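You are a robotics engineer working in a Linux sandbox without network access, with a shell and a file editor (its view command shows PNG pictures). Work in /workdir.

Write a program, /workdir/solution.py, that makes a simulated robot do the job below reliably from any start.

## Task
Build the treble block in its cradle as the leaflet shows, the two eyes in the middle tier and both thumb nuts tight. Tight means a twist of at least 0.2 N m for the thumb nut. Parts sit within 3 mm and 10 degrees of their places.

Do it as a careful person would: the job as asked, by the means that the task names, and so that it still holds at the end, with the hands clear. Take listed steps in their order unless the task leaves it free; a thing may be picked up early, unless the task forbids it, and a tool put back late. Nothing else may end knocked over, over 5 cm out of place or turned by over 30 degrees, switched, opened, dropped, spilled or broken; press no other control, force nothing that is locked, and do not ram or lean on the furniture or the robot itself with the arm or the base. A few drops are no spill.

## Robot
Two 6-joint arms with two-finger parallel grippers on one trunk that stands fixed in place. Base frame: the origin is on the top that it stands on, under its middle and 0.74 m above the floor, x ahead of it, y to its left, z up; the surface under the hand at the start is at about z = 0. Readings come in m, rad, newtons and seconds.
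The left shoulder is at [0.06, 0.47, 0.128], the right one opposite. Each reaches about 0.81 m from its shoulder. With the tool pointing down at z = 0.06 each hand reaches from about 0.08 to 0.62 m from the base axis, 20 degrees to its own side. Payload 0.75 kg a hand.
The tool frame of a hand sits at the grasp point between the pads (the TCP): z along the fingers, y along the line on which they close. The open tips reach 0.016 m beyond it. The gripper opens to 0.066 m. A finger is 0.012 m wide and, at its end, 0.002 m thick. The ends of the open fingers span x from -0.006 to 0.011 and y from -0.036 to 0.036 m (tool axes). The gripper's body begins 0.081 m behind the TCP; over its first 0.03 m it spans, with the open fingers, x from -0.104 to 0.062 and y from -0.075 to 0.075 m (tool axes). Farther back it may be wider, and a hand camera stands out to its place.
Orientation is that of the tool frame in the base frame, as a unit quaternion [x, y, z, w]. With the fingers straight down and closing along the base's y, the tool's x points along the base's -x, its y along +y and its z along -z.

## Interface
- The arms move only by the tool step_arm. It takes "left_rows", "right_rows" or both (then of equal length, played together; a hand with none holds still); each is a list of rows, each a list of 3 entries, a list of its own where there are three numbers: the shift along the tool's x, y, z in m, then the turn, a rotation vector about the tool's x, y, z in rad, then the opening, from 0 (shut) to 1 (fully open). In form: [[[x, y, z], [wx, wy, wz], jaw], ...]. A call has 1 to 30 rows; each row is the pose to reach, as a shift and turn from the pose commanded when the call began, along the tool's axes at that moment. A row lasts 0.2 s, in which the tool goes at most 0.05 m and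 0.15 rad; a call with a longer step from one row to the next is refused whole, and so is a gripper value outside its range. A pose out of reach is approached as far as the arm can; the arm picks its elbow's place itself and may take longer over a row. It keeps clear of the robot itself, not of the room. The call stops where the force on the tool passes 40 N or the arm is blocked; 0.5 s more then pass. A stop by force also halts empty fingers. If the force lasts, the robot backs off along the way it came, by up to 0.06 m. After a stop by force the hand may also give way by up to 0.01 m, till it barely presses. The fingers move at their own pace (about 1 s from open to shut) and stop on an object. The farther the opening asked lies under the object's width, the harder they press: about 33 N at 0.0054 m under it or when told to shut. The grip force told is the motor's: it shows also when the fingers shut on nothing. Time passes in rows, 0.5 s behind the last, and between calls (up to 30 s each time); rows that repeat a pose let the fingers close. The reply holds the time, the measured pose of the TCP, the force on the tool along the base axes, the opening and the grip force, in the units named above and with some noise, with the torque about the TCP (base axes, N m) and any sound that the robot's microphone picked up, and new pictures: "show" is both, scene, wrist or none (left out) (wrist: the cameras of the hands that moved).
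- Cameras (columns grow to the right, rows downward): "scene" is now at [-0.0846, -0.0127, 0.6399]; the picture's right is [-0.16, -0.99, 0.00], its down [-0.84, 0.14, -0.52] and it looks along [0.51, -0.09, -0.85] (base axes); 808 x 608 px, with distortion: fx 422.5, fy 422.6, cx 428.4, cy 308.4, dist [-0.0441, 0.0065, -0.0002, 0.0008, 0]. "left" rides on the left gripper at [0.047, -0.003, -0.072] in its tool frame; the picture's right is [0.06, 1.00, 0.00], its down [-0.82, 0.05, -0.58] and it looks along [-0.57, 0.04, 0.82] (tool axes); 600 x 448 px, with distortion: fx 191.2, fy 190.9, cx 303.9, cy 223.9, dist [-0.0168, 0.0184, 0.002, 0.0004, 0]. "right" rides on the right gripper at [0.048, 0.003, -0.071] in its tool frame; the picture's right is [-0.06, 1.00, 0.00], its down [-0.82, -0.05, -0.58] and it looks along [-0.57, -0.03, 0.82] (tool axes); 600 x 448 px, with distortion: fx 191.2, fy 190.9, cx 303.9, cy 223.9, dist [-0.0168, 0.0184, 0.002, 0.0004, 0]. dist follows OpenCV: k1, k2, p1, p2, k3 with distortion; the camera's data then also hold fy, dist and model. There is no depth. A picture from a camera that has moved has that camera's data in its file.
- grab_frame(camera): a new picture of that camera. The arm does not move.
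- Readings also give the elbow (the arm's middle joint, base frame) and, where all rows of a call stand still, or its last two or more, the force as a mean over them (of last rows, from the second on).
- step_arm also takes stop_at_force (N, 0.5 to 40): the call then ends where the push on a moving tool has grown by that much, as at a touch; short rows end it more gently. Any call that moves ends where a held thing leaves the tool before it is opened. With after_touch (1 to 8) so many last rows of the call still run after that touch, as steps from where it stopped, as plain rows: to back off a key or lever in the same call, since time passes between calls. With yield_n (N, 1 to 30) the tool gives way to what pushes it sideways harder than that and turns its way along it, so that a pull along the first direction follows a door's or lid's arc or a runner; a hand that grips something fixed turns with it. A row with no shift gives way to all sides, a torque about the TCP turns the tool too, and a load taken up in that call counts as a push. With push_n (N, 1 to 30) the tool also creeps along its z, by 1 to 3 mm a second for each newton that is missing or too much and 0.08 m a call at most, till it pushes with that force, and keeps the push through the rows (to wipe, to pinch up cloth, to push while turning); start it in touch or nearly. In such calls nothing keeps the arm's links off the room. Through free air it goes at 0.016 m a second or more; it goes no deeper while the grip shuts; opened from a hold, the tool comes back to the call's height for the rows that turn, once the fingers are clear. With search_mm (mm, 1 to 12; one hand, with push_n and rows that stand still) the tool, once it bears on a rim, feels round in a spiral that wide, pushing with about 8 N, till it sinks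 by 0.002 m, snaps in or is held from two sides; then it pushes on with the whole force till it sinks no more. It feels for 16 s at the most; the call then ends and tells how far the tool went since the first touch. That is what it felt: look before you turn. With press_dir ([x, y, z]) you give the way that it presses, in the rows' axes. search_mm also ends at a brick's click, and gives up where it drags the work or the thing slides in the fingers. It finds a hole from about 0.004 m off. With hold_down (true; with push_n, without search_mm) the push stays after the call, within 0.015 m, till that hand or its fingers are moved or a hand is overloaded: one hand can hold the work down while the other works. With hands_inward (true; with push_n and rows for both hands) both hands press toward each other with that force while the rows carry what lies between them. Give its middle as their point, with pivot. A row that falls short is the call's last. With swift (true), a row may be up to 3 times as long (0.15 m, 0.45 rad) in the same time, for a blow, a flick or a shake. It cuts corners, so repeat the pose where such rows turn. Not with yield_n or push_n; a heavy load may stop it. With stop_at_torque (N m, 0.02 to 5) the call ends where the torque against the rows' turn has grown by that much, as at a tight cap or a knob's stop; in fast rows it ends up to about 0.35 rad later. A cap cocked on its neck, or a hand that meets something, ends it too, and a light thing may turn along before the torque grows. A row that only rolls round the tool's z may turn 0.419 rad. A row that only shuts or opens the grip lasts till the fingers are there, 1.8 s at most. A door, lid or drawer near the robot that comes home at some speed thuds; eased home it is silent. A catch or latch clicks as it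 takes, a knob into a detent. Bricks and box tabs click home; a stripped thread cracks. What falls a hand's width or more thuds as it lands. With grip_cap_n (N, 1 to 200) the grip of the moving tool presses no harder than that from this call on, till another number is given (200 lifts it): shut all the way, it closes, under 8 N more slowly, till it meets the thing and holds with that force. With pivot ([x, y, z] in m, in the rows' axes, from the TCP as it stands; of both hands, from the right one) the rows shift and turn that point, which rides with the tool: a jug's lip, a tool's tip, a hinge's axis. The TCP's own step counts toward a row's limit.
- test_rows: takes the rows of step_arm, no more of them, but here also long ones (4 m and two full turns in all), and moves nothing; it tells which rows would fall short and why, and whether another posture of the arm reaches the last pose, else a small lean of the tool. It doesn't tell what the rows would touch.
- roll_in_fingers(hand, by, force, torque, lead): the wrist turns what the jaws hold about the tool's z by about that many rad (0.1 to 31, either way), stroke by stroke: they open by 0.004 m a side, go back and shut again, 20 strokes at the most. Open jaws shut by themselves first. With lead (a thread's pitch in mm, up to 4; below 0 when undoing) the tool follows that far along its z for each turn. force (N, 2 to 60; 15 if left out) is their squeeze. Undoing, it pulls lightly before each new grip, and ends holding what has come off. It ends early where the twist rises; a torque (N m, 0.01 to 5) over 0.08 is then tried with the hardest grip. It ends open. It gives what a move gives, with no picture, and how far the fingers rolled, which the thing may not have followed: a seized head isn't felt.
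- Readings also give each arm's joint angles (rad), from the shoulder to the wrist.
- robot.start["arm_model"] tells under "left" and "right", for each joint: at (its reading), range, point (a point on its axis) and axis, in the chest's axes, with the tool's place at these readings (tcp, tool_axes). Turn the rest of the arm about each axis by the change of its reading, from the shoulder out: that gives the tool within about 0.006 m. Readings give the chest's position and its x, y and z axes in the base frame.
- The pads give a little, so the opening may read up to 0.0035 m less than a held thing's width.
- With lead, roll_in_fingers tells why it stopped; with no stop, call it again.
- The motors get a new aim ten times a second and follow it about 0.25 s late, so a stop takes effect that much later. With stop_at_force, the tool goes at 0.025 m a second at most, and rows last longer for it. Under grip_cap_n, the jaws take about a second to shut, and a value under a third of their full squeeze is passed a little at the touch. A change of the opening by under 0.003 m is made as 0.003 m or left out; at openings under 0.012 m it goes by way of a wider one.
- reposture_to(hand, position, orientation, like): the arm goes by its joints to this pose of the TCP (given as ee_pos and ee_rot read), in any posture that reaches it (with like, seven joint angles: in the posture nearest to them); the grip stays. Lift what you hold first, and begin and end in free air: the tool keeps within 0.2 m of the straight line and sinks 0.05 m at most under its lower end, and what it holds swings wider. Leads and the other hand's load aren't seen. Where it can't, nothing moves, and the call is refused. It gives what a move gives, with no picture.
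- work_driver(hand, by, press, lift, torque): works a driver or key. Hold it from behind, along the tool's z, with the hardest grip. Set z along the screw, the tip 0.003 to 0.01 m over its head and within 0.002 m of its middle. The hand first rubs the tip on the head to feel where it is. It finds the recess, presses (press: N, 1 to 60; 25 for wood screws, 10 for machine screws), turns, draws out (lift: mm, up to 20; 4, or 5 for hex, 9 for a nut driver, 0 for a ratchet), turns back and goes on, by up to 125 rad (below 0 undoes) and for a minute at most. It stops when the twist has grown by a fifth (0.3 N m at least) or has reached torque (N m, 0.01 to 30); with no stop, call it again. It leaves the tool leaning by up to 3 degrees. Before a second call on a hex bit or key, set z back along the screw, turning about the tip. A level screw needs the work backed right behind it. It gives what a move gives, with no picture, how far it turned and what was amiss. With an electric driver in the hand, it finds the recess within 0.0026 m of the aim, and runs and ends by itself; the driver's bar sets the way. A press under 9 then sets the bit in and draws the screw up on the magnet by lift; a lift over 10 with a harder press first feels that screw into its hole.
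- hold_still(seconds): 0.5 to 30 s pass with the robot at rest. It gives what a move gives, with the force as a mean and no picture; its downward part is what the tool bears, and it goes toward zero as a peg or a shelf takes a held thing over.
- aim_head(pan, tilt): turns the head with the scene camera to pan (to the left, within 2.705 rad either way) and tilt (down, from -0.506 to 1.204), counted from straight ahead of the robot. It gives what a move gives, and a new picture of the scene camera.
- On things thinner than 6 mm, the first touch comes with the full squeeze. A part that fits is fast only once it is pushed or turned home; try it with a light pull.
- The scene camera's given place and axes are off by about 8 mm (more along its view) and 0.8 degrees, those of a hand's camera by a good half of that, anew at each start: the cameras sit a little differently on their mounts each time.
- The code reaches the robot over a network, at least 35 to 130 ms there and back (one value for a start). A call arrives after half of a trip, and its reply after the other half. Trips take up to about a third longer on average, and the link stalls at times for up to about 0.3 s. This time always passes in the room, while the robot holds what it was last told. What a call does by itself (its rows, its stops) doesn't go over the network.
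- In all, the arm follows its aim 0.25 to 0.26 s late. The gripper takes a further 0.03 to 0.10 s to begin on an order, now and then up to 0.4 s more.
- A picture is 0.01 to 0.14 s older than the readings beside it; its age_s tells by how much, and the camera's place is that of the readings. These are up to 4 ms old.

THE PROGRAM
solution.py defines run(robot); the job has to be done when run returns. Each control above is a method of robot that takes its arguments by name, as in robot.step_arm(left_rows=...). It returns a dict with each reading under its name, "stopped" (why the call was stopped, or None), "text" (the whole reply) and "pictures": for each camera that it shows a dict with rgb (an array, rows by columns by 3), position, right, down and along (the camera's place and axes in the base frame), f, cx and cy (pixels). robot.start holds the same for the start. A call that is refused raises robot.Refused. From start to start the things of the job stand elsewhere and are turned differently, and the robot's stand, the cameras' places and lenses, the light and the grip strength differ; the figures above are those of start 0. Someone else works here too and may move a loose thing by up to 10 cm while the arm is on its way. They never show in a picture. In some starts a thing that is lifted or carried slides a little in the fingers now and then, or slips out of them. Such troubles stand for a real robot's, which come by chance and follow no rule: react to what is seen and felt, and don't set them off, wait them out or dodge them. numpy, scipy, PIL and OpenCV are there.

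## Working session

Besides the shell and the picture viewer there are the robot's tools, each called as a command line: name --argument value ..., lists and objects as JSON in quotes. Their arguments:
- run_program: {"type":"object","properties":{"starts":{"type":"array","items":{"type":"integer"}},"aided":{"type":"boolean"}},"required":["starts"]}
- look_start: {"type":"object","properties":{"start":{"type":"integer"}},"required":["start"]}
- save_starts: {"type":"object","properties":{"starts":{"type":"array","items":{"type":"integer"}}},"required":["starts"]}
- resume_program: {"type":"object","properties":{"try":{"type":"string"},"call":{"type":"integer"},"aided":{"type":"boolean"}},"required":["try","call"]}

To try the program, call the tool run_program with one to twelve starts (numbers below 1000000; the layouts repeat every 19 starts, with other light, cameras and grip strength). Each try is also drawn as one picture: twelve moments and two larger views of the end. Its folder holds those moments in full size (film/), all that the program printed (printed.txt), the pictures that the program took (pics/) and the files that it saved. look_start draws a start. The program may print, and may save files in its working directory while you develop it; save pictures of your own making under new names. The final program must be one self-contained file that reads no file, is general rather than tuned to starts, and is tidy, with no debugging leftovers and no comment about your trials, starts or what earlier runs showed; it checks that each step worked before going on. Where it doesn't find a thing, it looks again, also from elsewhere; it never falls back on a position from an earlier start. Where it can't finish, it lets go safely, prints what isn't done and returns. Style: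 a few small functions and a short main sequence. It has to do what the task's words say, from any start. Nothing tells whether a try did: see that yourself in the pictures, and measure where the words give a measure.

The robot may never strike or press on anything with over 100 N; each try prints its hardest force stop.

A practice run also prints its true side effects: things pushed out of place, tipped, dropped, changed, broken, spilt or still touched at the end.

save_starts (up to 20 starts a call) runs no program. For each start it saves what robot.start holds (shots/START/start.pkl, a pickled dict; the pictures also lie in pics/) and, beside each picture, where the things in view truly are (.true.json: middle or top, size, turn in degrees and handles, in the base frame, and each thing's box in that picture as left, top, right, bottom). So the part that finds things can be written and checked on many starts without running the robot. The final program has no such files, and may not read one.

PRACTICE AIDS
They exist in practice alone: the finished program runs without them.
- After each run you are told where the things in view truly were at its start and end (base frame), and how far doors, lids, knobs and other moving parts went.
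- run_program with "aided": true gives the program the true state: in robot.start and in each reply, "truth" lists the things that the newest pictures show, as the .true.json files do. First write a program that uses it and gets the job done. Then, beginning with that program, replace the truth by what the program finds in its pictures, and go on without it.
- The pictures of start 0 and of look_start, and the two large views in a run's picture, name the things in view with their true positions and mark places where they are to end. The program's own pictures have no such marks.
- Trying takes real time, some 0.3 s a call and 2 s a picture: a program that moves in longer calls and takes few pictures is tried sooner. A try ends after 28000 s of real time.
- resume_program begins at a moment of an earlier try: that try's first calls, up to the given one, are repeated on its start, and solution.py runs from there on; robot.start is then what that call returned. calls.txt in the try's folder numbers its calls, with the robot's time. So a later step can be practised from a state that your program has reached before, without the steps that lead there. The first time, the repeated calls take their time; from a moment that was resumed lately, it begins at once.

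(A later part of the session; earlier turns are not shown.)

```bash
cd /workdir && ls runs | tail -8 && cat w/lk.py w/jt.py && cat runs/028_start40/detail.txt | cut -c1-170 | sed -n 1,140p
```

```text
022_start12
023_start12
024_start12
025_start12
026_start12
027_start12
028_start35
028_start40
"""lk.py RUN [idx ...]: list the looks of a run or draw some."""
from dev import *
run=sys.argv[1]; log=loadlog(run); L=pickle.load(open(glob.glob(f'runs/{run}*/looks.pkl')[0],'rb'))
args=[a for a in sys.argv[2:] if not a.startswith('-')]; raw='-r' in sys.argv; full='-f' in sys.argv
if not args:
    for i,(n,side,cam,th,free,tool) in enumerate(L):
        print(i,n,side[0],(tool[:3,3]*1e3).round().astype(int),' '.join(f"{k[:3]}{'H' if h else 'B' if b else ''}:{s:.2f}" for k,T,s,h,b in th if s is not None and (h or b or s<.5 or k=='cradle')))
else:
    ims=[]
    for i in map(int,args):
        n,side,cam,th,free,tool=L[i]; v=View(unpack(log[n][2])['pictures'][side]); v.free=cv2.imdecode(free,0)
        im=draw(v,[] if raw else [(k,inv(cam)@T) for k,T,s,h,b in th if np.linalg.norm(T[:3,3]-cam[:3,3])<.35],*((1,None) if full else (2,(170,70,440,330))),gamma=.7)
        cv2.putText(im,str(i),(5,20),0,.7,(0,255,255),2); ims.append(im)
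    cv2.imwrite('w/a.png',grid(ims,min(3,len(ims))))
"""jt.py RUN side a b: read joints, reading-command, torques (command replayed through a resumed run's parent: give PARENT as 5th arg)"""
from dev import *
run,side,a,b=sys.argv[1],sys.argv[2],int(sys.argv[3]),int(sys.argv[4]); log=loadlog(run); sg=np.array([-1,1,1,-1,1,-1]) if side=='left' else 1
if len(sys.argv)>5: log=loadlog(sys.argv[5])[:1+min(n for n,_ in pickle.load(open(glob.glob(f"runs/{run}*/states.pkl")[0],"rb")).values())]+log[1:]
for n,(name,kw,r,_) in enumerate(log[:b+1]):
    if name=='reposture_to' and kw['hand']==side: C=pose(Rotation.from_quat(kw['orientation']).as_matrix(),kw['position'])
    if side+'_rows' in kw: m=kw[side+'_rows'][-1]; C=C@twist(np.r_[m[0],m[1]])
    if n>=a:
        q=np.delete(r[side+'_joint angles'],2)*sg; T,ax,at=chain(q,side); qc=inverse(C,side)
        F=np.array(r[side+'_contact_force']); M=np.array(r[side+'_wrist_torque']); tau=(ax*(M+np.cross(T[:3,3]-at,F))).sum(1)
        f=lambda v,k='%5.0f':''.join(k%x for x in v)
        print(n,'q',f(q*1e3,'%6.0f'),'| q-qc',f((q-qc)*1e3),'| tau',f(tau,'%5.1f'))
[7 L-1] add bush [ 0.356 -0.077] 1.43
[7 L-1] table [ 0.002 -0.633  0.798  0.671] [ 0.631 -0.2    0.631  0.243] []
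[33 L-1] left [  1.2  10.5  -9.4  -3.2  10.7 -36.2] [ 0.  -0.3  1.  -0.1  0.2  0. ] [ 4.2  1.1  0.3  1.9 -3.6 -4.2] [ 0.3 -0.1  0.  -0.4  0.4  0.1] [  6.1   3.3 -12.8   9
[33 L-1] right [-15.    1.2  -6.9  37.5  12.3 -40.4] [ 0.  -0.3 -0.2  1.  -5.3  0. ] [ 1.3 -3.2  0.8  1.6  3.7  0.7] [-0.1  0.1  0.5 -0.6  0.2  0.3] [-0.7  1.8 10.5  1.4 
[34 L-1]   STEP 0 bolted cheek
[34 L-1] plan bolted cheek 0.8 left direct w 12 lean -5 drop 0 take 0.3 put 0.5 [0.53 0.33]
[37 L0]   pick [ 1.  -0.5  0.2] share 0.89
[38 L1]   pick [-0.8 -0.5 -2.3] share 0.86
[39 L1]   width 11.2 of 12.0 32.9
[40 L2]   in hand [ 0.6 -0.3  2.6 -3.5 -1.4  1.4]
[42 L4]   line 10 [ 0.7  0.5 -0.2  4.4 -3.9 -3.3] 0.94
[43 L5]   line 10 [ 0.3  0.6 -2.4 -0.4 -2.1 -0.5] 0.94
[44 L5]   lower 0 [-0.3  0.3  0.4 -3.9  2.3  2.4] [ 15.4 -18.5  14.7]
[46 L6]   put [-0.1  0.1  0.2 -1.4  2.8  1.7] share 0.87
[47 L6]   STEP 1 wooden spacer
[47 L6] plan wooden spacer 2.8 left direct w 54 lean 5 drop 0 take 0.3 put 0.3 [0.42 0.39]
[50 L7]   pick [ 1.1 -0.8  2.3] share 0.91
[51 L8]   pick [ 1.3 -0.   0.1] share 0.88
[52 L8]   width 51.7 of 53.6 32.7
[53 L9]   in hand [ 0.9 -0.5  0.8 -2.4  0.5 -1.5]
[56 L11]   line 101 [-0.2 -0.8  0.5 -4.3  5.6  0.2] 0.83
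[57 L11]   lower 87 [ 0.6  1.  -1.9  3.3 -1.3  3.8] [ 4.6 -6.   6.2]
[58 L12]   line 88 [ 0.3  0.8 -2.4  2.6 -0.9  0.8] 0.87
[59 L13]   line 88 [-0.7  0.5  0.8 -1.8 -0.1  1.9] 0.87
[60 L14]   line 88 [-0.7 -0.1  1.6 -1.7  4.4 -1.7] 0.88
[61 L14]   lower 74 [-0.2  0.5 -0.3 -0.   2.9 -1.8] [ 3.5 -4.3  6.5]
[62 L14]   lower 55 [-0.3  0.3  0.6 -2.2  3.  -0.9] [ 2.9 -3.3  6.4]
[63 L14]   lower 37 [-0.3  0.4 -0.3 -2.6  3.3 -1.5] [ 3.6 -4.6  6.4]
[64 L14]   lower 18 [ 0.4  0.8 -0.2 -0.5  2.6 -2.1] [ 0.4 -0.9  6.4]
[65 L14]   lower 0 [-0.4 -0.6  4.9 -4.2  5.8 -0.9] [-4.4  6.  10.4]
[66 L14]   settle [-0.4 -0.6  4.9 -4.2  5.8 -0.9] [-4.3  5.3  9.4]
[67 L15] wiggle wooden spacer 0 4.9 [-0.1 -0.2  3.6 -5.3  5.5  8.5] [-1.1  1.9  7.2]
[68 L16] wiggle wooden spacer 0 3.6 [ 0.2 -0.5  3.7 -4.8 -1.3  9.8] [-5.3  7.   4.7]
[70 L17]   put [-0.4 -0.2 -0.2 -9.1  5.6 16.6] share 0.83
[71 L17]   STEP 2 wooden spacer
[71 L17] plan wooden spacer 2.9 left direct w 28 lean -35 drop 0 take 0.3 put 0.7 [0.25 0.4 ]
[74 L18]   pick [-1.5  0.4 -0.2] share 0.67
[75 L19]   pick [-0.8  0.   0.8] share 0.71
[76 L19]   width 26.5 of 28.0 32.5
[77 L20]   in hand [ 0.7 -0.8 -0.2  3.2  2.4 21.5]
[81 L22]   line 101 [ 0.1  0.8 -0.5  1.1 -1.5  1.3] 0.86
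[82 L22]   lower 87 [ 0.5  0.8  0.7  3.2 -2.7 -1.1] [ 0.8 -3.1  5.9]
[83 L23]   line 88 [-0.3  0.5 -1.3  1.1  4.  -2.5] 0.88
[84 L24]   line 88 [-0.1  0.3  0.2  0.4 -1.  -1.6] 0.86
[85 L24]   lower 74 [ 0.2  0.1  0.5  0.8 -0.1 -0.8] [-1.4  2.2  4.1]
[86 L24]   lower 56 [ 0.2  0.2 -0.7  1.3 -2.7 -1.8] [ 3.4 -6.7  5.9]
[87 L24]   lower 37 [ 0.2  0.1  0.7  3.  -2.8 -2. ] [ 1.8 -4.5  5.9]
[88 L24]   lower 19 [ 0.2 -0.   0.8  3.1 -1.4 -1.1] [ 1.8 -5.   4.9]
[89 L24]   lower 0 [ 0.3  0.2  0.6  4.7 -3.3 -1.1] [ 0.8 -3.5  4.4]
[91 L25]   put [-0.   0.2 -0.5 -2.3 -0.7 -6.8] share 0.86
[92 L25]   STEP 3 bush
[92 L25] plan bush 2.6 right direct w 19 lean -15 drop 3 take 0.2 put 2.2 [ 0.18 -0.27]
[98 L26]   pick [ 0.2 -1.5  1.1] share 0.89
[99 L27]   pick [ 0.7 -0.5 -0.3] share 0.71
[100 L27]   width 18.9 of 19.4 33.0
[101 L28]   in hand [-0.5  0.6  0.8 -2.6  6.4 -1.5]
[104 L30]   line 88 [-0.6  1.4 -0.5 -7.2  5.   0.9] 0.60
[105 L31]   line 88 [-0.4 -0.8 -5.  -4.6 -6.1 -2.2] 0.62
[106 L32]   line 88 [ 1.  -0.3 -0.7 -2.9 -1.6  2.8] 0.73
[107 L33]   line 88 [ 0.4 -0.8 -1.5 -1.2 -2.7 -0.2] 0.75
[108 L34]   line 88 [-0.5  0.7 -0.3 -6.   6.2  3.3] 0.79
[109 L34]   lower 74 [-0.8  0.6  3.9 -5.2  4.4  1. ] [16.2 22.9  2.6]
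[110 L34]   settle [-0.8  0.6  4.1 -5.4  4.6  1. ] [15.  20.1  1.4]
[111 L35] slid? bush 0.79 0.60 [-0.7 -0.8  0.9 -3.3 15.2 -0.8]
[111 L36] wiggle bush 74 4.1 [  0.3  -0.6   7.7 -21.3  21.8  -0.1] [ 7.2  9.7 -1.7]
[112 L37] wiggle bush 74 7.7 [  0.7  -0.    6.  -20.1  20.6  -3.5] [-5.8 -8.5 -8.4]
[113 L38]   line 88 [ 0.1 -1.2 -6.2  2.2 -7.6  0.4] 0.73
[114 L39]   line 88 [ 0.5  0.8  2.9 -1.7  6.  -3.9] 0.77
[115 L40]   line 88 [ 0.7  0.5 -0.  -1.9  4.  -3.1] 0.77
[116 L41]   line 88 [ 1.4  0.7 -5.2  6.  -9.3 -0.5] 0.79
[117 L42]   line 88 [ 0.4  1.2 -1.8  3.2 -3.5  2.2] 0.79
[118 L43]   line 88 [ 1.2  0.   0.3 -1.1 -4.2  3.6] 0.83
[119 L44]   line 88 [-1.3  0.9  1.3  2.5  2.2 -3.6] 0.77
[120 L45]   line 88 [-0.7 -0.3  2.  -2.9  6.1  1.4] 0.83
[121 L45]   lower 74 [-0.5 -0.   6.8  2.1  7.  -1.7] [20.9 29.6  6.5]
[122 L45]   settle [-0.6 -0.1  6.9  1.6  7.7 -1.9] [18.8 26.7  5.2]
[123 L46] wiggle bush 74 6.9 [-1.5 -0.9 12.6 -6.2 20.9  0.4] [15.9 22.4  5.5]
[124 L47] wiggle bush 74 12.6 [-0.9 -1.2 15.2 -9.  20.1 -3.1] [-6.8 -9.8 -6.8]
[125 L48]   line 88 [ 0.3 -0.9 -0.9  1.7 -0.2 -0.6] 0.81
[126 L49]   line 88 [ 0.5 -0.7 -0.3 -0.9 -1.5  2.2] 0.83
[127 L50]   line 88 [ 0.2 -0.7 -0.4  0.4  2.7  2. ] 0.85
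[128 L50]   lower 74 [ 0.1 -0.1  3.  -1.9  6.3 -3.9] [21.9 31.4  5. ]
[129 L50]   settle [-0.1  0.1  0.   2.9  3.3 -1.5] [-16.6 -24.1  -6.1]
[130 L50]   lower 56 [-0.5  0.2  6.1 -2.4  7.2 -7. ] [19.5 27.7  4. ]
[131 L50]   settle [-0.8  0.2  2.6 -3.4  5.8 -2.1] [4.1 5.  8. ]
[132 L50]   lower 39 [-0.6 -0.1  8.  -4.  10.6 -2.1] [17.9 25.6  1.9]
[133 L50]   settle [-0.1  0.   2.4 -2.4  0.8 -2.9] [-13.3 -19.   -2.5]
[134 L50]   lower 21 [-0.8 -0.3  3.2 -2.1  0.5 -2.5] [4.8 8.4 5. ]
[135 L50]   settle [-0.8 -0.3  2.8 -2.   0.5 -2.6] [4.6 6.6 5.5]
[136 L50]   lower 3 [-0.8 -0.3  3.7 -2.   3.  -6.3] [4.4 7.1 6.1]
[137 L50]   settle [-0.7 -0.3  3.2 -1.9  2.8 -6.4] [3.7 4.4 5.2]
[139 L51]   put [-0.5  0.1 -0.6  1.7 -1.5  0. ] share 0.73
[140 L51]   STEP 4 sheave
[140 L51] plan sheave 0.8 left direct w 52 lean 5 drop 0 take 0.3 put 0.3 [ 0.2  -0.03]
[146 L52]   pick [ 0.7 -1.1  1. ] share 0.89
[147 L53]   pick [ 0.2 -1.   0.7] share 0.78
[148 L53]   width 50.0 of 51.7 33.0
[149 L54]   in hand [ 0.1  0.7 -0.1 -2.5 -6.2 -2.9]
[151 L56]   line 88 [-0.8 -0.9 -0.6 -4.6 -5.4  3.1] 0.68
[152 L57]   line 88 [-0.5  0.  -1.4 -3.6 -1.2  2.8] 0.69
[153 L57]   lower 74 [-1.   0.5 -3.1  6.5  1.8 -2.3] [-11.7  16.2  -4.3]
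[154 L57]   lower 57 [-0.2 -0.7  1.1  4.7  1.4 -0.8] [ 4.3 -4.8  6.8]
[155 L57]   lower 44 [-0.7  0.2  0.5  5.4  2.3  0. ] [ 3.6 -4.2  6.1]
[156 L57]   lower 30 [-1.3  0.9  0.4  7.9  3.9  0.7] [ 4.2 -5.8  5.8]
[157 L58]   line 20 [-1.1  0.5 -0.  -0.4 -1.3  0.2] 0.66
[158 L59]   line 20 [-0.1  0.6 -1.  -1.3  0.7 -0.9] 0.67
[159 L59]   lower 6 [ 0.6 -0.1  1.6 -5.7 -1.3  0.5] [ 2.7 -4.1  5.9]
[160 L59]   lower 0 [ 0.1  0.8  1.  -4.3  0.9  1.5] [ 4.2 -5.1  5.6]
[162 L60]   put [-0.1  0.4 -0.4  2.5 18.3 -0. ] share 0.67
[163 L60]   STEP 5 partition
[163 L60] plan partition 1.5 right direct w 58 lean -15 drop 0 take 0.3 put 0.9 [ 0.42 -0.18]
[168 L61] Trying again, as the partition is not where it was
[173 L62] add partition [ 0.32  -0.175] 1.87
[173 L62] plan partition 1.7 right direct w 58 lean -25 drop 0 take 0.3 put 0.6 [ 0.32 -0.17]
[176 L63]   pick [1.4 0.5 2.7] share 0.94
[177 L64]   pick [0.7 1.3 1. ] share 0.78
[178 L64]   width 57.1 of 58.0 32.7
[179 L65]   in hand [-1.   0.3 -0.7 -4.6  2.5 -1.5]
[181 L67]   line 84 [ 0.7  1.4  0.4  2.5  8.  -1.5] 0.85
[182 L68]   line 84 [ 0.5  0.1 -2.1 -1.2 -2.3 -0.2] 0.86
[183 L68]   lower 70 [ 0.6  0.5  0.7  1.8 -0.6 -1.4] [4.2 5.3 5.9]
[184 L69]   line 71 [-0.4 -0.5 -0.8  2.9 -1.9 -0.8] 0.85
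[185 L70]   line 71 [ 0.2 -0.1  1.9  2.5  1.7 -0.4] 0.86
[186 L70]   lower 57 [-0.1  0.4  1.6 -4.2  3.2 -3. ] [3.2 3.2 6.3]
[187 L70]   lower 39 [-0.1  0.6  2.1 -2.  -1.6  0.3] [0.  0.1 6.8]
[188 L70]   lower 20 [-0.3  0.7  1.2 -2.8  0.  -1. ] [1.1 1.4 6.5]
[189 L70]   lower 0 [-0.3  0.7  0.9 -2.3  0.   0.7] [2.8 4.6 9.5]
[191 L71]   put [-0.1  0.3 -0.3  9.  -1.9  0.6] share 0.79
[192 L71]   STEP 6 small eye
[192 L71] plan small eye 1.0 left direct w 53 lean -15 drop 0 take 0.2 put 0.6 [0.34 0.48]
[196 L72]   pick [0.1 1.1 2.5] share 0.76
[197 L73]   pick [ 0.1 -0.3  0.1] share 0.73
[198 L73]   width 52.4 of 53.4 33.2
[199 L74]   in hand [ 0.3 -0.3 -0.1 -3.8 -1.6  7.3]
[202 L76]   line 74 [ 0.6 -0.3 -3.1 -2.4 -5.6  2.9] 0.79
[203 L76]   lower 60 [ 0.3 -1.1 -0.2  0.4 -0.9  1.1] [ 20.2 -19.3   1.4]
[204 L77]   line 61 [-0.5 -0.5 -0.3 -1.2 -4.7  2.8] 0.74
[205 L78]   line 61 [ 1.   1.3 -4.6 -2.  -6.   1.6] 0.81
[206 L79]   line 61 [ 0.2 -0.1 -1.9 -1.6 -2.6  2.6] 0.79
[207 L79]   lower 47 [ 0.6 -0.5 -1.2  1.4 -0.9 -0.1] [ 6.4 -7.   4.8]
```

```bash
cd /workdir && cat runs/028_start40/detail.txt | cut -c1-170 | sed -n 141,400p; python3 w/jt.py 028_start40 right 103 139
```

```text
[208 L79]   lower 31 [ 0.1 -0.2  0.5  0.1 -0.1  1.1] [ 5.7 -5.5  4.8]
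[209 L79]   lower 15 [-0.1 -0.6  4.3 -3.8  2.2  2.5] [ 4.1 -3.4  5.2]
[210 L79]   settle [ 0.1 -0.3  3.2 -2.8  1.8  0.9] [ 4.6 -4.5  5.8]
[211 L79]   lower 0 [-0.7 -0.6  2.8 -2.6  3.2 -1.6] [ 3.1 -3.8  5.1]
[212 L79]   settle [-0.6 -0.6  2.4 -2.3  2.8 -2.4] [ 1.9 -2.3  3.6]
[214 L80]   put [ -0.4  -0.2  -2.3 -17.2 -10.6  -4.5] share 0.85
[215 L80]   STEP 7 large eye
[215 L80] plan large eye 4.0 left direct w 54 lean 15 drop 1 take 0.6 put 0.6 [0.28 0.28]
[219 L81]   pick [ 2.1 -0.7  2. ] share 0.60
[220 L82]   pick [ 0.1 -1.6  1.8] share 0.48
[221 L83]   pick [-0.3  0.9  1. ] share 0.46
[222 L83]   width 52.4 of 53.6 32.9
[223 L84]   in hand [ 1.   0.2  0.2 -2.5 20.4 11.1]
[226 L86]   line 74 [-0.1 -0.2 -5.4 -2.2 10.3  4.8] 0.76
[227 L86]   lower 60 [ 0.7 -0.1 -1.4 -0.5  6.3 -0.9] [ 20.4 -24.1   2.8]
[228 L87]   line 61 [-0.8 -0.5 -1.7  3.   2.9 -0.1] 0.76
[229 L88]   line 61 [-0.1  0.  -0.7  3.3  3.4 -3.3] 0.78
[230 L88]   lower 47 [ 1.5  0.5  7.4  1.3 -7.4  1.3] [ 8.7 -8.2 15.8]
[231 L88]   settle [ 1.4  0.4  7.4  1.1 -7.4  1.4] [ 7.  -7.4 14.4]
[232 L89] wiggle large eye 47 7.4 [ 0.2 -0.1 -6.6 -9.6  7.6 -4.1] [ 5.5 -7.7  3.3]
[233 L89]   lower 20 [ 0.2  0.   0.  -5.5 -0.6 -3.1] [ 2.7 -5.3  4.1]
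[234 L89]   lower 1 [ 0.   0.1  0.9 -3.3 -4.2  0.6] [ 1.2 -0.2  4. ]
[236 L90]   put [-0.7  0.3 -0.1 -6.1 20.  -3.1] share 0.84
[237 L90]   STEP 8 bush
[237 L90] plan bush 1.2 right direct w 19 lean -15 drop 0 take 0.3 put 0.8 [ 0.27 -0.09]
[242 L91]   pick [1.1 1.5 1. ] share 0.84
[243 L92]   pick [-0.2 -0.5  0.2] share 0.69
[244 L92]   width 18.5 of 19.4 32.8
[245 L93]   in hand [ 0.3  0.5  0.3 -2.9  4.   4.9]
[248 L95]   line 61 [-0.1 -0.1 -3.3  2.7 -0.7 -3.7] 0.69
[249 L95]   lower 47 [ 0.3  0.4  6.9 -6.   6.3 -0.6] [18.7 26.5  5.1]
[250 L95]   settle [ 1.   0.7 -2.3  0.8 -7.4 -0.5] [-18.1 -24.8  -6.4]
[251 L95]   lower 30 [ 0.   0.4  4.9 -3.5 -1.7 -1.5] [17.9 24.4  5.2]
[252 L95]   settle [ 0.1  0.4  4.8 -3.5 -2.  -1.5] [16.  23.4  2.8]
[253 L96] wiggle bush 30 4.8 [ 0.1  0.3  7.3 -1.4  5.3  5.1] [ 0.9  0.4 -3.7]
[254 L97] wiggle bush 30 7.3 [ 0.5  0.2  5.6 -2.2  3.9  0.3] [17.9 23.5  3.9]
[256 L97]   lower 20 [ 0.2  0.3  2.6 -0.2  3.5  3. ] [4.4 3.2 7.3]
[257 L97]   settle [ 0.2  0.2  2.1 -0.2  3.4  2.9] [3.8 2.3 5.9]
[258 L97]   lower 0 [0.1 0.1 0.7 0.2 2.3 2.9] [3.2 2.4 6.7]
[260 L98]   put [ 0.1  0.2 -1.4  0.6  0.4  0. ] share 0.68
[261 L98]   STEP 9 sheave
[261 L98] plan sheave 1.2 right direct w 52 lean -15 drop 0 take 0.2 put 0.8 [ 0.32 -0.34]
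[264 L99]   pick [ 1.  -0.4  0.1] share 0.95
[265 L100]   pick [0.8 0.1 0.1] share 0.80
[266 L100]   width 49.6 of 51.7 32.2
[267 L101]   in hand [ -0.4   0.3   0.5   5.9 -11.2  -3.2]
[270 L103]   line 61 [-0.4 -1.1 -1.6 -0.1  0.2  2.2] 0.81
[271 L104]   line 61 [-0.3  0.7 -0.3 -1.3  1.3 -2.3] 0.82
[272 L104]   lower 47 [ 0.2  0.5  1.3  1.2  1.2 -4.1] [20.3 27.5  3.8]
[273 L104]   lower 30 [ 0.8 -0.2  1.5 -1.7  1.  -5. ] [2.3 4.2 5.9]
[274 L105]   line 20 [ 0.2 -0.2 -0.2 -2.1  0.1 -3.3] 0.83
[275 L105]   lower 6 [-0.3  0.6  1.6  0.8  0.3  1.7] [3.  3.4 6.3]
[276 L105]   lower 0 [ 0.5  0.7 -0.2  2.9 -4.1  1.7] [0.  0.6 5.4]
[278 L106]   put [-0.6  0.3  0.1  4.3 -9.6 -0. ] share 0.91
[279 L106]   STEP 10 partition
[279 L106] plan partition 1.7 right direct w 58 lean -15 drop 0 take 0.6 put 0.9 [ 0.58 -0.28]
[281 L107]   pick [-0.1  0.1  1.2] share 0.94
[282 L108]   pick [ 1.2 -0.7  1.4] share 0.86
[283 L108]   width 57.1 of 58.0 32.6
[284 L109]   in hand [ 0.6  0.  -1.   1.9  6.7 -7.6]
[286 L111]   line 57 [-0.7  0.5 -3.8  1.4  0.3 -0.3] 0.90
[287 L111]   lower 43 [-1.   0.6  3.6 -4.8 -2.3 -1.1] [ 1.8  2.3 -4.4]
[288 L111]   settle [-0.5  0.9 -2.8  1.7  4.9 -1.5] [-17.7 -25.5  -7.2]
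[289 L112]   line 44 [-0.1  1.7 -2.  -0.1  3.8  2.4] 0.88
[290 L113]   line 44 [-1.2  0.7 -3.3  2.9  5.1  3.4] 0.89
[291 L114]   line 44 [-0.1 -0.4 -0.  -1.3 -2.2 -2.5] 0.90
[292 L114]   lower 30 [-0.3 -0.2  7.6 -6.4 -6.1 -2.4] [19.1 26.9  5.5]
[293 L114]   settle [-0.3  0.3 -1.6  5.   4.  -2.8] [-15.2 -21.   -5.4]
[294 L114]   lower 14 [-0.5  0.1  5.7  1.8 -2.5 -5.3] [19.7 28.2  2.8]
[295 L114]   settle [-0.3 -0.   5.9  1.2 -3.2 -5.4] [17.9 26.   3.1]
[296 L115] wiggle partition 14 5.9 [ 0.5 -0.4  9.1 -7.2 -7.4 -0.8] [15.4 18.1  4.8]
[297 L116] wiggle partition 14 9.1 [  0.4  -0.3  12.5 -11.5  -6.7   2.2] [16.2 20.2  6.5]
[299 L117]   line 44 [ 0.1  0.6 -3.6  4.3  4.6 -5.7] 0.86
[300 L118]   line 44 [-1.4 -0.  -0.9  2.6  3.5  0.3] 0.88
[301 L119]   line 44 [ 0.7 -0.1  0.8  1.7  1.9  1.4] 0.87
[302 L119]   lower 30 [ 1.1 -1.1  8.6 -9.8 -7.7 -2.1] [20.3 27.3  5. ]
[303 L119]   settle [  1.   -1.2   8.8 -10.   -7.7  -2.2] [17.9 25.8  3.7]
[304 L120] wiggle partition 30 8.8 [  2.   -0.2  14.  -13.9 -13.1  -2.2] [6.8 8.2 1. ]
[305 L121] wiggle partition 30 14.0 [  2.4  -0.9  17.7 -20.5 -19.1   1. ] [ 9.3 13.7  2.5]
[306 L122]   line 57 [ 2.1 -0.5 -1.4 -3.3 -3.5 -2.4] 0.89
[307 L123]   line 57 [-0.7  0.5  2.5 -1.1 -1.9  3.8] 0.90
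[308 L123]   lower 43 [ 1.  -1.1  6.7 -5.9 -4.9  1.5] [19.9 26.3  4.5]
[309 L123]   settle [ 0.8 -1.2  7.  -5.  -5.7  0.9] [17.1 23.7  3.7]
[310 L124] wiggle partition 43 7.0 [  1.9  -1.2   7.6  -9.7 -17.    0.4] [21.7 29.   5.6]
[311 L125] wiggle partition 43 7.6 [  1.9  -1.6  12.1 -14.3 -15.9  -1.2] [ 5.3  6.8 -2.6]
[312 L126]   line 57 [-1.3 -0.7  0.8  0.3  2.1 -0.8] 0.89
[313 L127]   line 57 [ 1.4  1.1 -0.2  0.8 -0.4  4.7] 0.87
[314 L128]   line 57 [-0.  -0.1 -4.9  4.7  4.  -3.5] 0.88
[315 L128]   lower 43 [ 0.4 -0.9  6.9 -6.4 -3.8 -0.3] [20.9 30.2  7. ]
[316 L128]   settle [ 0.3 -0.9  7.  -6.4 -3.9 -0.4] [18.4 27.6  4.7]
[317 L129] wiggle partition 43 7.0 [  2.2  -0.5  11.6 -12.5 -15.6   1. ] [ 7.5  7.8 -0.8]
[318 L130] wiggle partition 43 11.6 [  1.5  -0.9  11.1 -14.5  -7.1  -0.2] [ 7.2  9.6 -1.5]
[319 L131]   line 57 [ 0.8 -0.8  5.3 -7.4 -3.4  1.5] 0.91
[320 L132]   line 57 [ 0.4 -0.9  3.2 -5.1 -4.7 -0.2] 0.89
[321 L132]   lower 43 [-0.8 -0.3  3.5  2.5  0.4 -3.9] [21.3 28.8  4.4]
[322 L132]   settle [-0.9 -0.2  3.7  2.6  0.4 -3.8] [20.3 27.4  3.3]
[323 L133] wiggle partition 43 3.7 [ 0.   1.1  4.8 -4.1 -4.5  2.9] [ 2.7  2.5 -5.4]
[324 L134] wiggle partition 43 4.8 [  1.8  -0.5  16.2 -18.9 -10.2  -2.7] [5.  4.9 0.6]
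[325 L135]   line 57 [-0.   1.   0.6 -0.3  2.3  1.6] 0.88
[326 L136]   line 57 [ 0.4  0.9 -1.1  4.8  4.5 -2.2] 0.89
[327 L136]   lower 43 [ 1.  -0.5  5.  -6.6 -2.1  5. ] [19.5 27.7  4.9]
[328 L136]   settle [ 0.9 -0.6  5.  -6.7 -1.8  4.9] [19.1 26.3  4.2]
[329 L137] wiggle partition 43 5.0 [ 1.4  0.9  4.3 -6.8 -4.6  2.2] [18.9 25.4  4.3]
[330 L138] wiggle partition 43 4.3 [  2.3   0.5  12.2 -10.5 -13.8   2. ] [ -9.4 -12.5  -8.4]
[330 L138] Trying again, as the partition catches on its way down
[335 L139] add partition [ 0.587 -0.285] 1.89
[335 L139] plan partition 2.1 right direct w 58 lean -25 drop 0 take 0.6 put 0.6 [ 0.59 -0.28]
[337 L140]   pick [ 2.1 -0.5  2.8] share 0.96
[338 L141]   pick [0.3 0.7 0.5] share 0.86
[339 L141]   width 57.1 of 58.0 32.9
[340 L142]   in hand [-0.7 -0.  -0.4 -4.2  1.8 -0.7]
[343 L144]   line 57 [ 0.3 -0.7  1.  -5.1 -4.4 -2.7] 0.86
[344 L144]   lower 43 [-0.7  0.1 -0.3  4.5  2.6 -3.8] [-0.4 -0.6  3.8]
[345 L145]   line 44 [ 0.   0.4 -0.2 -2.7 -1.6  2.2] 0.85
[346 L145]   lower 30 [ 0.  -0.1  1.9 -0.2 -4.1 -0.8] [1.7 2.  5.8]
[347 L145]   lower 16 [ 0.  -0.2  1.7  0.1 -4.3 -2.9] [2.5 3.5 6.5]
[348 L145]   lower 0 [ 0.1 -0.3  1.9 -3.3 -5.9 -2.6] [3.3 4.1 8. ]
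[350 L146]   put [ 0.1 -0.3 -0.2 -6.5  3.3 -6.2] share 0.90
[351 L146]   STEP 11 wooden spacer
[351 L146] plan wooden spacer 0.5 left direct w 28 lean -5 drop 0 take 0.2 put 0.4 [0.45 0.48]
[355 L147]   pick [3.3 0.9 1.4] share 0.98
[356 L148]   pick [ 1.5 -0.1  2.3] share 0.90
[357 L149]   pick [0.4 0.1 0.5] share 0.91
[358 L149]   width 26.7 of 28.0 33.4
[359 L150]   in hand [ 0.2  0.6 -0.3  1.2  1.  -6.2]
[362 L152]   line 47 [ 0.3 -0.5  0.1  3.3  3.5  1.1] 0.83
[363 L152]   lower 33 [-0.1 -0.6  3.4 -0.2  1.9  1.5] [ 19.1 -20.3   4.4]
[364 L152]   settle [-0.2 -0.4  3.5  0.2  1.8  1.4] [ 18.6 -18.7   3.7]
[365 L153] wiggle wooden spacer 33 3.5 [ 1.5 -0.6  3.1 -3.1  4.6 -0.3] [-1.  -0.4 -5.7]
[366 L154]   line 34 [-0.6  1.  -0.7  3.9 -0.7 -3. ] 0.78
[367 L155]   line 34 [-0.9 -0.9  1.2 -2.4  0.9  0.9] 0.84
[368 L156]   line 34 [-0.5 -0.7  0.6 -0.3  6.9  4.2] 0.84
[369 L157]   line 34 [ 0.5  1.9 -3.1  4.4 -2.  -1. ] 0.81
[370 L158]   line 34 [ 0.8 -0.2  0.1  0.  -1.2 -0.9] 0.80
[371 L158]   lower 20 [-0.5 -0.8  6.8 -4.2  4.1  0.3] [ 12.4 -12.3  19. ]
[372 L158]   settle [-0.6 -0.8  6.7 -4.4  4.3  0.4] [ 11.  -10.1  18.1]
[373 L159] wiggle wooden spacer 20 6.7 [ 0.4  0.  -3.1  6.4 -2.4 -2.5] [-3.5  3.1  0.4]
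[374 L159]   lower 0 [ 0.5 -0.2  1.7  2.9  1.2  2.6] [ 3.3 -4.1  6.9]
[376 L160]   put [ 0.2 -0.2 -0.8 -1.4  3.1  8.4] share 0.86
[377 L160]   STEP 12 wooden spacer
[377 L160] plan wooden spacer 1.9 left direct w 28 lean -25 drop 0 take 0.4 put 0.6 [0.33 0.16]
[380 L161]   pick [ 0.3 -1.2  1.3] share 0.79
[381 L162]   pick [-0.3  0.9 -1.4] share 0.64
[382 L162]   width 26.7 of 28.0 33.0
[383 L163]   in hand [ 0.3 -0.4  1.4 -6.7 -1.5  6. ]
[385 L165]   line 47 [ 1.1 -1.  -4.8  1.7  1.1 -6.3] 0.88
[386 L166]   line 47 [ 0.   0.6  0.8 -1.9 -1.3 -2. ] 0.87
[387 L166]   lower 33 [-0.5  0.   2.1  0.1  0.6 -2.2] [ 15.3 -29.3   3.2]
[388 L167]   line 34 [-1.4 -0.5 -2.1 -2.5  2.5 -0.4] 0.87
[389 L168]   line 34 [-0.4  0.4 -1.1  1.9  2.2  0.8] 0.84
[390 L168]   lower 20 [ 0.1  0.1  0.5  3.3 -0.4  2.4] [ 3.5 -6.2  6.2]
[391 L168]   lower 10 [ 0.3  0.3  2.7  5.2 -1.1  1.4] [ 2.  -5.8  7.2]
[392 L168]   settle [-0.1  0.2  1.   2.   0.4  2.2] [-5.8 11.  -0.4]
[393 L168]   lower 0 [ 0.3  0.4  2.8  3.9 -1.2  2.1] [ 2.4 -6.3  5.5]
[394 L168]   settle [ 0.2  0.3  2.4  3.3 -0.4  2.1] [ 2.3 -4.6  5.6]
[396 L169]   put [-0.   0.3 -0.4  4.2  0.1 -0.5] share 0.83
[397 L169]   STEP 13 bush
[397 L169] plan bush 2.3 right direct w 19 lean -25 drop 0 take 0.9 put 0.6 [ 0.34 -0.07]
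[403 L170]   pick [-0.7  1.4  1.3] share 0.86
[404 L171]   pick [ 0.2 -0.3  0.2] share 0.52
[405 L171]   width 18.9 of 19.4 33.0
[406 L172]   in hand [-0.2  0.5 -0.1  0.4 -0.   3.6]
[408 L174]   line 34 [-0.   0.2 -1.8 -0.3  1.9 -3.5] 0.77
[409 L174]   lower 20 [-0.1 -0.4  0.6 -2.9  0.2 -1.3] [3.4 5.5 6.5]
[410 L174]   lower 10 [-0.1 -0.2  0.8 -2.2  0.4 -2.3] [2.2 4.6 5.9]
[411 L174]   lower 0 [ 0.  -0.6  2.5 -0.9  0.6 -3.5] [1.8 3.7 6.1]
[413 L175]   put [ 0.4  0.2 -1.1 -0.5  2.6 -0. ] share 0.83
[414 L175]   STEP 14 sheave
[414 L175] plan sheave 1.6 right direct w 52 lean 15 drop 0 take 0.4 put 0.4 [ 0.51 -0.07]
[417 L176]   pick [ 0.2 -0.5 -1.6] share 0.86
[418 L177]   pick [ 1.  -1.1  2.5] share 0.80
[419 L178]   pick [-0.3 -0.3  2.5] share 0.80
[420 L179]   pick [-0.1 -0.4 -0.4] share 0.78
[421 L179]   width 50.7 of 51.7 33.0
[422 L180]   in hand [ 0.   0.6  0.6  3.5 -2.5  0.4]
[424 L182]   line 34 [-0.1  0.5 -4.2  0.1  2.6  1.3] 0.71
[425 L182]   lower 20 [-0.1  0.3  3.5  2.6 -1.8  0.8] [18.7 29.7  4.4]
[426 L182]   settle [-0.2  0.2  3.6  2.6 -1.8  0.9] [18.3 28.   3.8]
[427 L183] wiggle sheave 20 3.6 [-2.5  1.7  6.1  6.  -3.3  8. ] [ 5.9 11.6 -1. ]
[428 L184] wiggle sheave 20 6.1 [-1.4  0.7  5.6  9.6 -5.2  1.8] [16.8 26.   3.4]
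[429 L185]   line 34 [-0.2  0.6  2.7  3.7 -1.6 -3. ] 0.73
[430 L185]   lower 20 [-0.5  0.1  5.2  2.1 -4.8  3.4] [18.  27.   3.7]
[431 L185]   settle [-1.8 -1.7 -3.1 -6.8  2.3  3.1] [3.5 5.7 4.1]
[432 L186]   line 20 [ 0.2 -1.1 -2.6 -3.2  3.7  1. ] 0.75
[433 L187]   line 20 [-0.4 -0.  -0.4 -0.4 -0.2 -0.1] 0.73
[434 L187]   lower 6 [ 1.5  0.9  5.5  2.1 -8.4 -0.2] [ 8.2 12.9 15.2]
[435 L187]   settle [ 1.5  0.9  5.4  2.  -8.3 -0.2] [ 7.2 12.  14.3]
[436 L188] slid? sheave 0.73 0.26 [ 0. -0.  0. -0. -0. -0.]
[436 L189] Trying again, as the sheave has slipped
[444 L190] add sheave [ 0.523 -0.07 ] 1.44
[444 L190] plan sheave 1.8 right direct w 52 lean -15 drop 0 take 0.8 put 0.8 [ 0.52 -0.07]
[448 L191] Trying again, as the sheave is not where it was
[454 L192] add sheave [ 0.523 -0.07 ] 1.46
[454 L192] plan sheave 2.2 right direct w 52 lean -25 drop 0 take 0.7 put 0.6 [ 0.52 -0.07]
[457 L193] Trying again, as the sheave is not where it was
[462 L194] add sheave [ 0.523 -0.07 ] 1.44
[462 L194] plan sheave 2.5 right direct w 52 lean 25 drop 0 take 0.3 put 0.3 [ 0.52 -0.07]
[465 L195] Trying again, as the sheave is not where it was
[470 L196] add sheave [ 0.523 -0.07 ] 1.44
[470 L196] plan sheave 3.2 right direct w 52 lean -35 drop 0 take 0.7 put 0.6 [ 0.52 -0.07]
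[473 L197] Trying again, as the sheave is not where it was
[478 L198] add sheave [ 0.523 -0.07 ] 1.43
[478 L198] plan sheave 3.2 right direct w 52 lean 15 drop 0 take 2.0 put 0.4 [ 0.52 -0.07]
[481 L199] Trying again, as the sheave is not where it was
[486 L200] add sheave [ 0.523 -0.07 ] 1.43
[486 L200] plan sheave 3.3 right direct w 52 lean -15 drop 0 take 2.3 put 0.8 [ 0.52 -0.07]
[490 L201] Trying again, as the sheave is not where it was
[496 L202] add sheave [ 0.523 -0.07 ] 1.44
[496 L202] plan sheave 3.7 right direct w 52 lean -25 drop 0 take 2.2 put 0.6 [ 0.52 -0.07]
[499 L203] Trying again, as the sheave is not where it was
[504 L204] add sheave [ 0.523 -0.07 ] 1.43
[504 L204] plan sheave 4.0 right direct w 52 lean 25 drop 0 take 1.8 put 0.3 [ 0.52 -0.07]
[507 L205] Trying again, as the sheave is not where it was
[512 L206] add sheave [ 0.523 -0.07 ] 1.45
[512 L206] Stopped, as the sheave cannot be got into its place. Not fitted: sheave, strapped cheek, nut, nut
103 q   1000   517  1086   106  1316  2590 | q-qc     1   -2   24   -2   -6   -7 | tau   0.7  2.4  6.3 -0.1  4.2 -0.1
104 q    946   794   698   112  1440  2552 | q-qc    -0   -2   21   -1   -8   -1 | tau  -0.4 -3.5 -3.1  0.1 -1.4  0.0
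105 q    949   815   670   110  1457  2562 | q-qc     0   13    2    0   -1    4 | tau   0.4 -1.0  0.2  0.2  0.8 -0.0
106 q    953   808   668   103  1466  2560 | q-qc     3    7    6   -2    1    2 | tau   0.7 -0.3  1.8  0.3  2.4  0.0
107 q    953   820   649    99  1478  2566 | q-qc     2   14   -2   -2    6    5 | tau   0.3 -0.7  0.8  0.1  1.4 -0.0
108 q    951   810   663    98  1468  2559 | q-qc    -0    2   18   -0   -8   -2 | tau   0.6  2.1  4.6  0.1  4.1  0.0
109 q    951   808   700    98  1435  2557 | q-qc    -2   48    3    2    2   -3 | tau  -0.5 -1.4 -5.4  0.2 -5.1  0.0
110 q    951   808   700    98  1435  2557 | q-qc    -2   48    3    2    2   -3 | tau  -0.8 -0.7 -4.5 -0.1 -4.6  0.0
111 q    953   803   695    98  1438  2560 | q-qc    -4   43   -2    2    4    0 | tau  -0.4  0.9 -1.5 -0.1 -2.3  0.1
112 q    953   799   705    96  1433  2562 | q-qc    -4   39    8    0   -1    2 | tau   0.0  4.7  4.2 -0.1  1.9  0.0
113 q    956   873   557    89  1545  2576 | q-qc     1   21    0    1    2    2 | tau  -0.2 -3.5 -4.1  0.1 -2.9  0.0
114 q    956   848   572    86  1539  2578 | q-qc     2   -2   19   -1   -9    4 | tau  -0.1 -2.4 -1.4  0.1 -0.1  0.0
115 q    955   848   583    87  1532  2576 | q-qc     1  -10   39   -1  -23    3 | tau   0.4 -0.8  0.4  0.2  1.1  0.1
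116 q    956   867   562    87  1550  2576 | q-qc     2    3   25   -2  -12    3 | tau   1.2  4.0  6.1  0.1  5.2  0.0
117 q    955   871   546    87  1559  2573 | q-qc     1    7   16   -3   -7    0 | tau   0.8  4.5  7.1  0.1  6.2 -0.0
118 q    955   869   543    91  1564  2573 | q-qc     1    3   20    0   -4   -2 | tau   0.9  4.6  7.1 -0.0  6.1  0.1
119 q    955   880   520    86  1571  2580 | q-qc     1   12   -1   -3    4    3 | tau  -0.5  0.2  1.7 -0.1  2.3  0.0
120 q    955   867   539    91  1557  2574 | q-qc     1    3   13   -0   -5   -1 | tau  -0.7 -3.4 -3.0 -0.0 -1.5 -0.0
121 q    955   855   593    87  1517  2573 | q-qc     1   53  -11   -5   14    5 | tau  -0.6 -3.7 -7.5  0.0 -6.9  0.0
122 q    955   855   595    87  1515  2573 | q-qc     1   53   -9   -5   12    5 | tau  -0.5 -2.9 -6.5  0.1 -6.2  0.0
123 q    955   843   600    89  1506  2569 | q-qc    -2   41   -4   -3    4    1 | tau  -0.5 -2.9 -5.7 -0.0 -5.2 -0.0
124 q    955   841   595    91  1513  2574 | q-qc    -2   39   -9   -1   11    6 | tau   0.1  3.7  3.8 -0.1  2.3  0.0
125 q    956   876   534    89  1562  2578 | q-qc     2   10    7   -3   -2    2 | tau   0.5  1.8  3.5 -0.1  3.4  0.0
126 q    955   874   534    94  1564  2574 | q-qc     2    8    9    1   -1   -0 | tau  -0.1 -3.8 -3.7  0.2 -2.2  0.0
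127 q    956   871   541    91  1559  2574 | q-qc     3    5   16   -2   -6   -1 | tau   0.6  1.1  2.8  0.2  2.9  0.0
128 q    955   846   623    91  1496  2571 | q-qc     3   42   24   -3  -12    4 | tau  -0.5 -3.0 -7.6  0.1 -7.3  0.0
129 q    955   855   618    91  1499  2569 | q-qc     3    4   20   -3   -7    2 | tau   0.3  3.9  6.7 -0.0  5.8 -0.0
130 q    953   840   686    93  1440  2566 | q-qc     1   45   10   -2   -1    8 | tau  -0.5 -2.8 -7.0  0.1 -6.3  0.0
131 q    953   841   693    94  1433  2559 | q-qc     1   -1   17   -1   -8    1 | tau  -0.4 -4.5 -3.4  0.2 -1.1  0.1
132 q    953   834   749    94  1379  2553 | q-qc     1   40   13   -2   -3    3 | tau  -0.4 -2.0 -6.4 -0.0 -5.7  0.0
133 q    953   845   747    96  1381  2553 | q-qc     1    4   11   -0   -1    3 | tau   0.3  2.4  5.3 -0.2  4.4  0.0
134 q    953   853   787    96  1333  2546 | q-qc     1    7    1   -2    5    3 | tau   0.4 -3.1 -3.3  0.3 -1.6  0.0
135 q    953   853   787    96  1332  2546 | q-qc     1    7    1   -2    4    3 | tau  -0.1 -3.4 -3.2  0.2 -1.4  0.0
136 q    953   860   833    98  1279  2543 | q-qc     1    4    7   -1    1    7 | tau   0.2 -3.9 -3.5  0.2 -1.4 -0.0
137 q    953   860   834    98  1278  2543 | q-qc     1    4    8   -1   -0    7 | tau  -0.4 -3.2 -2.6 -0.0 -0.9  0.0
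138 q    953   860   834    98  1278  2543 | q-qc     1    4    8   -1   -0    7 | tau  -0.4 -1.6 -2.4 -0.0 -1.5  0.0
139 q    951   853   801    98  1316  2543 | q-qc    -1   53    7   -1    1   -2 | tau   0.2  5.2  3.4 -0.2  0.6 -0.0
```

```bash
cd /workdir && cat runs/028_start35/detail.txt | cut -c1-170 | grep -v "  lower\|  line\|  pick\|  width" | head -90; python3 w/lk.py 028_start40 186 187 188 189 190 191
```

```text
[7 L-1] table [ 0.002 -0.702  0.798  0.575] [ 0.604 -0.29   0.604  0.153] ['bush']
[33 L-1] poor left 0.86 0.51
[33 L-1] left [-15.9   1.8 -12.7  35.  -14.1  22.3] [ 0.   0.   0.6 -1.  -0.6  0. ] [-0.   0.6  0.3  3.5  5.2 -0.1] [ 0.4 -0.   0.1 -0.6  1.1  1.1] [ 0.4  5.8 -3.6 -4.6  
[33 L-1] right [-11.3   4.5   4.6   4.6  15.2 -37.7] [ 0.  -0.1 -0.5 -0.1  0.4  0. ] [ 1.3  0.3  0.6 -2.1 -3.5  1.3] [ 0.1 -0.1 -0.1 -1.3  1.  -0.2] [-4.1 -4.7  8.5  8.  
[34 L-1] add bush [ 0.621 -0.306] 1.42
[34 L-1]   STEP 0 bolted cheek
[34 L-1] plan bolted cheek 2.0 left direct w 12 lean -25 drop 0 take 0.5 put 0.7 [0.43 0.16]
[40 L2]   in hand [ 0.2  0.4  1.4 -1.6 -1.5 -1.2]
[49 L8]   put [-0.2  0.1 -0.3 -2.1 -3.   6.9] share 0.78
[50 L8]   STEP 1 wooden spacer
[50 L8] plan wooden spacer 2.8 left direct w 28 lean -35 drop 0 take 0.3 put 0.7 [0.23 0.26]
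[56 L11]   in hand [  0.2  -0.2   0.4   1.6   1.6 -22. ]
[69 L16]   put [-0.4 -0.1  0.4  3.2 -1.9  5.4] share 0.88
[70 L16]   STEP 2 wooden spacer
[70 L16] plan wooden spacer 2.8 right direct w 54 lean 5 drop 0 take 0.3 put 0.3 [ 0.28 -0.02]
[79 L19]   in hand [ 0.6  0.1  0.8  0.3 -2.3 15.9]
[89 L22]   settle [-0.3  0.6  5.3  3.5  7.3 -3.9] [ 4.   3.6 16.2]
[90 L23] wiggle wooden spacer 0 5.3 [-0.5  0.8  4.3  3.2  0.  -3.8] [-1.4 -5.3  9.2]
[91 L24] slid? wooden spacer 0.80 0.51 [-0.5 -0.  -0.1 -2.4  9.2 12.4]
[91 L25] wiggle wooden spacer 0 4.3 [ -0.7   0.5   4.   -0.8 -11.9 -22.1] [-3.6 -6.6  7.5]
[93 L26]   put [ -0.7   0.4   0.    0.2  -3.4 -16.8] share 0.91
[94 L26]   STEP 3 bush
[94 L26] plan bush 2.4 right direct w 19 lean -15 drop 4 take 0.2 put 2.0 [ 0.36 -0.23]
[99 L29]   in hand [ 0.6  0.3  1.  -0.2 -4.7 -4.8]
[109 L33]   put [-0.6  0.1  1.6 -0.1 -1.2  0. ] share 0.89
[110 L33]   STEP 4 sheave
[110 L33] plan sheave 0.8 right direct w 52 lean 5 drop 0 take 0.3 put 0.3 [ 0.23 -0.21]
[116 L36]   in hand [-0.2  0.2 -0.5  4.  -5.6  2.3]
[127 L40]   put [-1.4  0.6  0.1 -9.  32.8  0.3] share 0.88
[128 L40]   STEP 5 partition
[128 L40] plan partition 0.6 right direct w 58 lean -5 drop 0 take 0.3 put 0.4 [ 0.42 -0.3 ]
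[134 L43]   in hand [-0.   0.4  0.3 -3.6 -9.8 -4.4]
[144 L46]   settle [-0.1 -0.7  4.2 -1.9 -0.8  2.2] [-0.6 -0.7  9.5]
[145 L47] wiggle partition 0 4.2 [-0.3 -0.4 -0.5 -2.9 -1.6 -0.3] [2.3 2.5 6.3]
[147 L48]   put [-0.2 -0.4 -0.5  8.9 -6.6 -1. ] share 0.91
[148 L48]   STEP 6 small eye
[148 L48] plan small eye 1.4 left direct w 53 lean -15 drop 0 take 0.4 put 0.8 [0.12 0.21]
[156 L51]   in hand [-0.1 -0.1 -0.1  7.8  1.8 -2.8]
[157 L51]   STOP stopped in row 8 (left hand): the held thing left the tool; the commanded pose is now the measured one [] [0.39, -0.06, 0.06] 0.0
[158 L51] Trying again, as the left arm was held up: stopped in row 8 (left hand): the held thing left the tool; the commanded pose is now the measured one
[161 L52] add small eye [0.115 0.187] 1.69
[161 L52] plan small eye 1.8 left direct w 53 lean -25 drop 0 take 0.4 put 0.6 [0.11 0.19]
[166 L55]   in hand [-0.1 -0.4 -0.5  2.5 -7.4 -3.2]
[177 L59]   put [  0.1   0.2  -2.1   2.4 -15.1   7. ] share 0.89
[178 L59]   STEP 7 large eye
[178 L59] plan large eye 6.2 left direct w 54 lean -35 drop 1 take 0.8 put 1.6 [0.54 0.37]
[184 L62]   in hand [-0.3  0.2 -1.1  3.7  9.3 38.3]
[197 L68]   put [  0.7  -0.1  -1.3 -11.9   0.9  -2.4] share 0.84
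[198 L68]   STEP 8 bush
[198 L68] plan bush 0.9 right direct w 19 lean -5 drop 0 take 0.6 put 0.3 [ 0.17 -0.35]
[207 L71]   in hand [-0.1  0.4  0.8  2.8 -2.3 -2.7]
[208 L71]   STOP stopped in row 5 (right hand): the held thing left the tool; the commanded pose is now the measured one [] [-0.11, 0.21, -0.01] 0.0
[209 L71] Trying again, as the right arm was held up: stopped in row 5 (right hand): the held thing left the tool; the commanded pose is now the measured one
[212 L72] add bush [ 0.174 -0.367] 1.36
[212 L72] plan bush 1.1 right direct w 19 lean -15 drop 0 take 0.4 put 0.5 [ 0.17 -0.37]
[217 L75] slid? bush 0.46 0.19 [ 0.1 -0.1 -1.7  0.   7.9 -0.1]
[217 L76] Trying again, as the bush has slipped
[225 L77] add bush [ 0.178 -0.368] 1.33
[225 L77] plan bush 1.6 right direct w 19 lean -25 drop 0 take 0.3 put 0.5 [ 0.18 -0.37]
[231 L80] slid? bush 0.46 0.31 [ 0.4 -1.   0.4 -0.4  1.4 -0.2]
[231 L81] Trying again, as the bush has slipped
[236 L82] add bush [ 0.177 -0.369] 1.31
[236 L82] plan bush 2.6 right direct w 19 lean -15 drop 0 take 1.9 put 0.5 [ 0.18 -0.37]
[239 L84] Trying again, as the bush is not where it was
[244 L85] add bush [ 0.179 -0.37 ] 1.25
[244 L85] plan bush 2.7 right direct w 19 lean -35 drop 0 take 0.3 put 0.6 [ 0.18 -0.37]
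[248 L87] Trying again, as the bush is not where it was
[253 L88] add bush [ 0.179 -0.37 ] 1.28
[253 L88] plan bush 3.1 right direct w 19 lean -25 drop 0 take 1.8 put 0.5 [ 0.18 -0.37]
[257 L90] Trying again, as the bush is not where it was
[262 L91] add bush [ 0.179 -0.37 ] 1.24
[262 L91] plan bush 4.1 right direct w 19 lean -15 drop 0 take 3.4 put 0.5 [ 0.18 -0.37]
[266 L93] Trying again, as the bush is not where it was
[271 L94] add bush [ 0.179 -0.37 ] 1.23
[271 L94] plan bush 4.2 right direct w 19 lean -35 drop 0 take 1.8 put 0.6 [ 0.18 -0.37]
[275 L96] Trying again, as the bush is not where it was
[280 L97] add bush [ 0.179 -0.37 ] 1.27
[280 L97] plan bush 4.6 right direct w 19 lean -25 drop 0 take 3.3 put 0.5 [ 0.18 -0.37]
[286 L100]   in hand [ 0.6 -0.4  0.3  6.   2.5  2.6]
[292 L103]   settle [ -1.   -3.3   9.1 -19.7   5.5  -0.1] [ 3.1  7.3 15.2]
[293 L104] slid? bush 0.64 0.15 [-0.3  0.   0.8  0.  -0.  -0.1]
[293 L105] Trying again, as the bush has slipped
[302 L106] add bush [ 0.187 -0.364] 1.31
[302 L106] Stopped, as the bush cannot be got into its place. Not fitted: bush, sheave, partition, wooden spacer, wooden spacer, bush, sheave, strapped cheek, nut, nut
```

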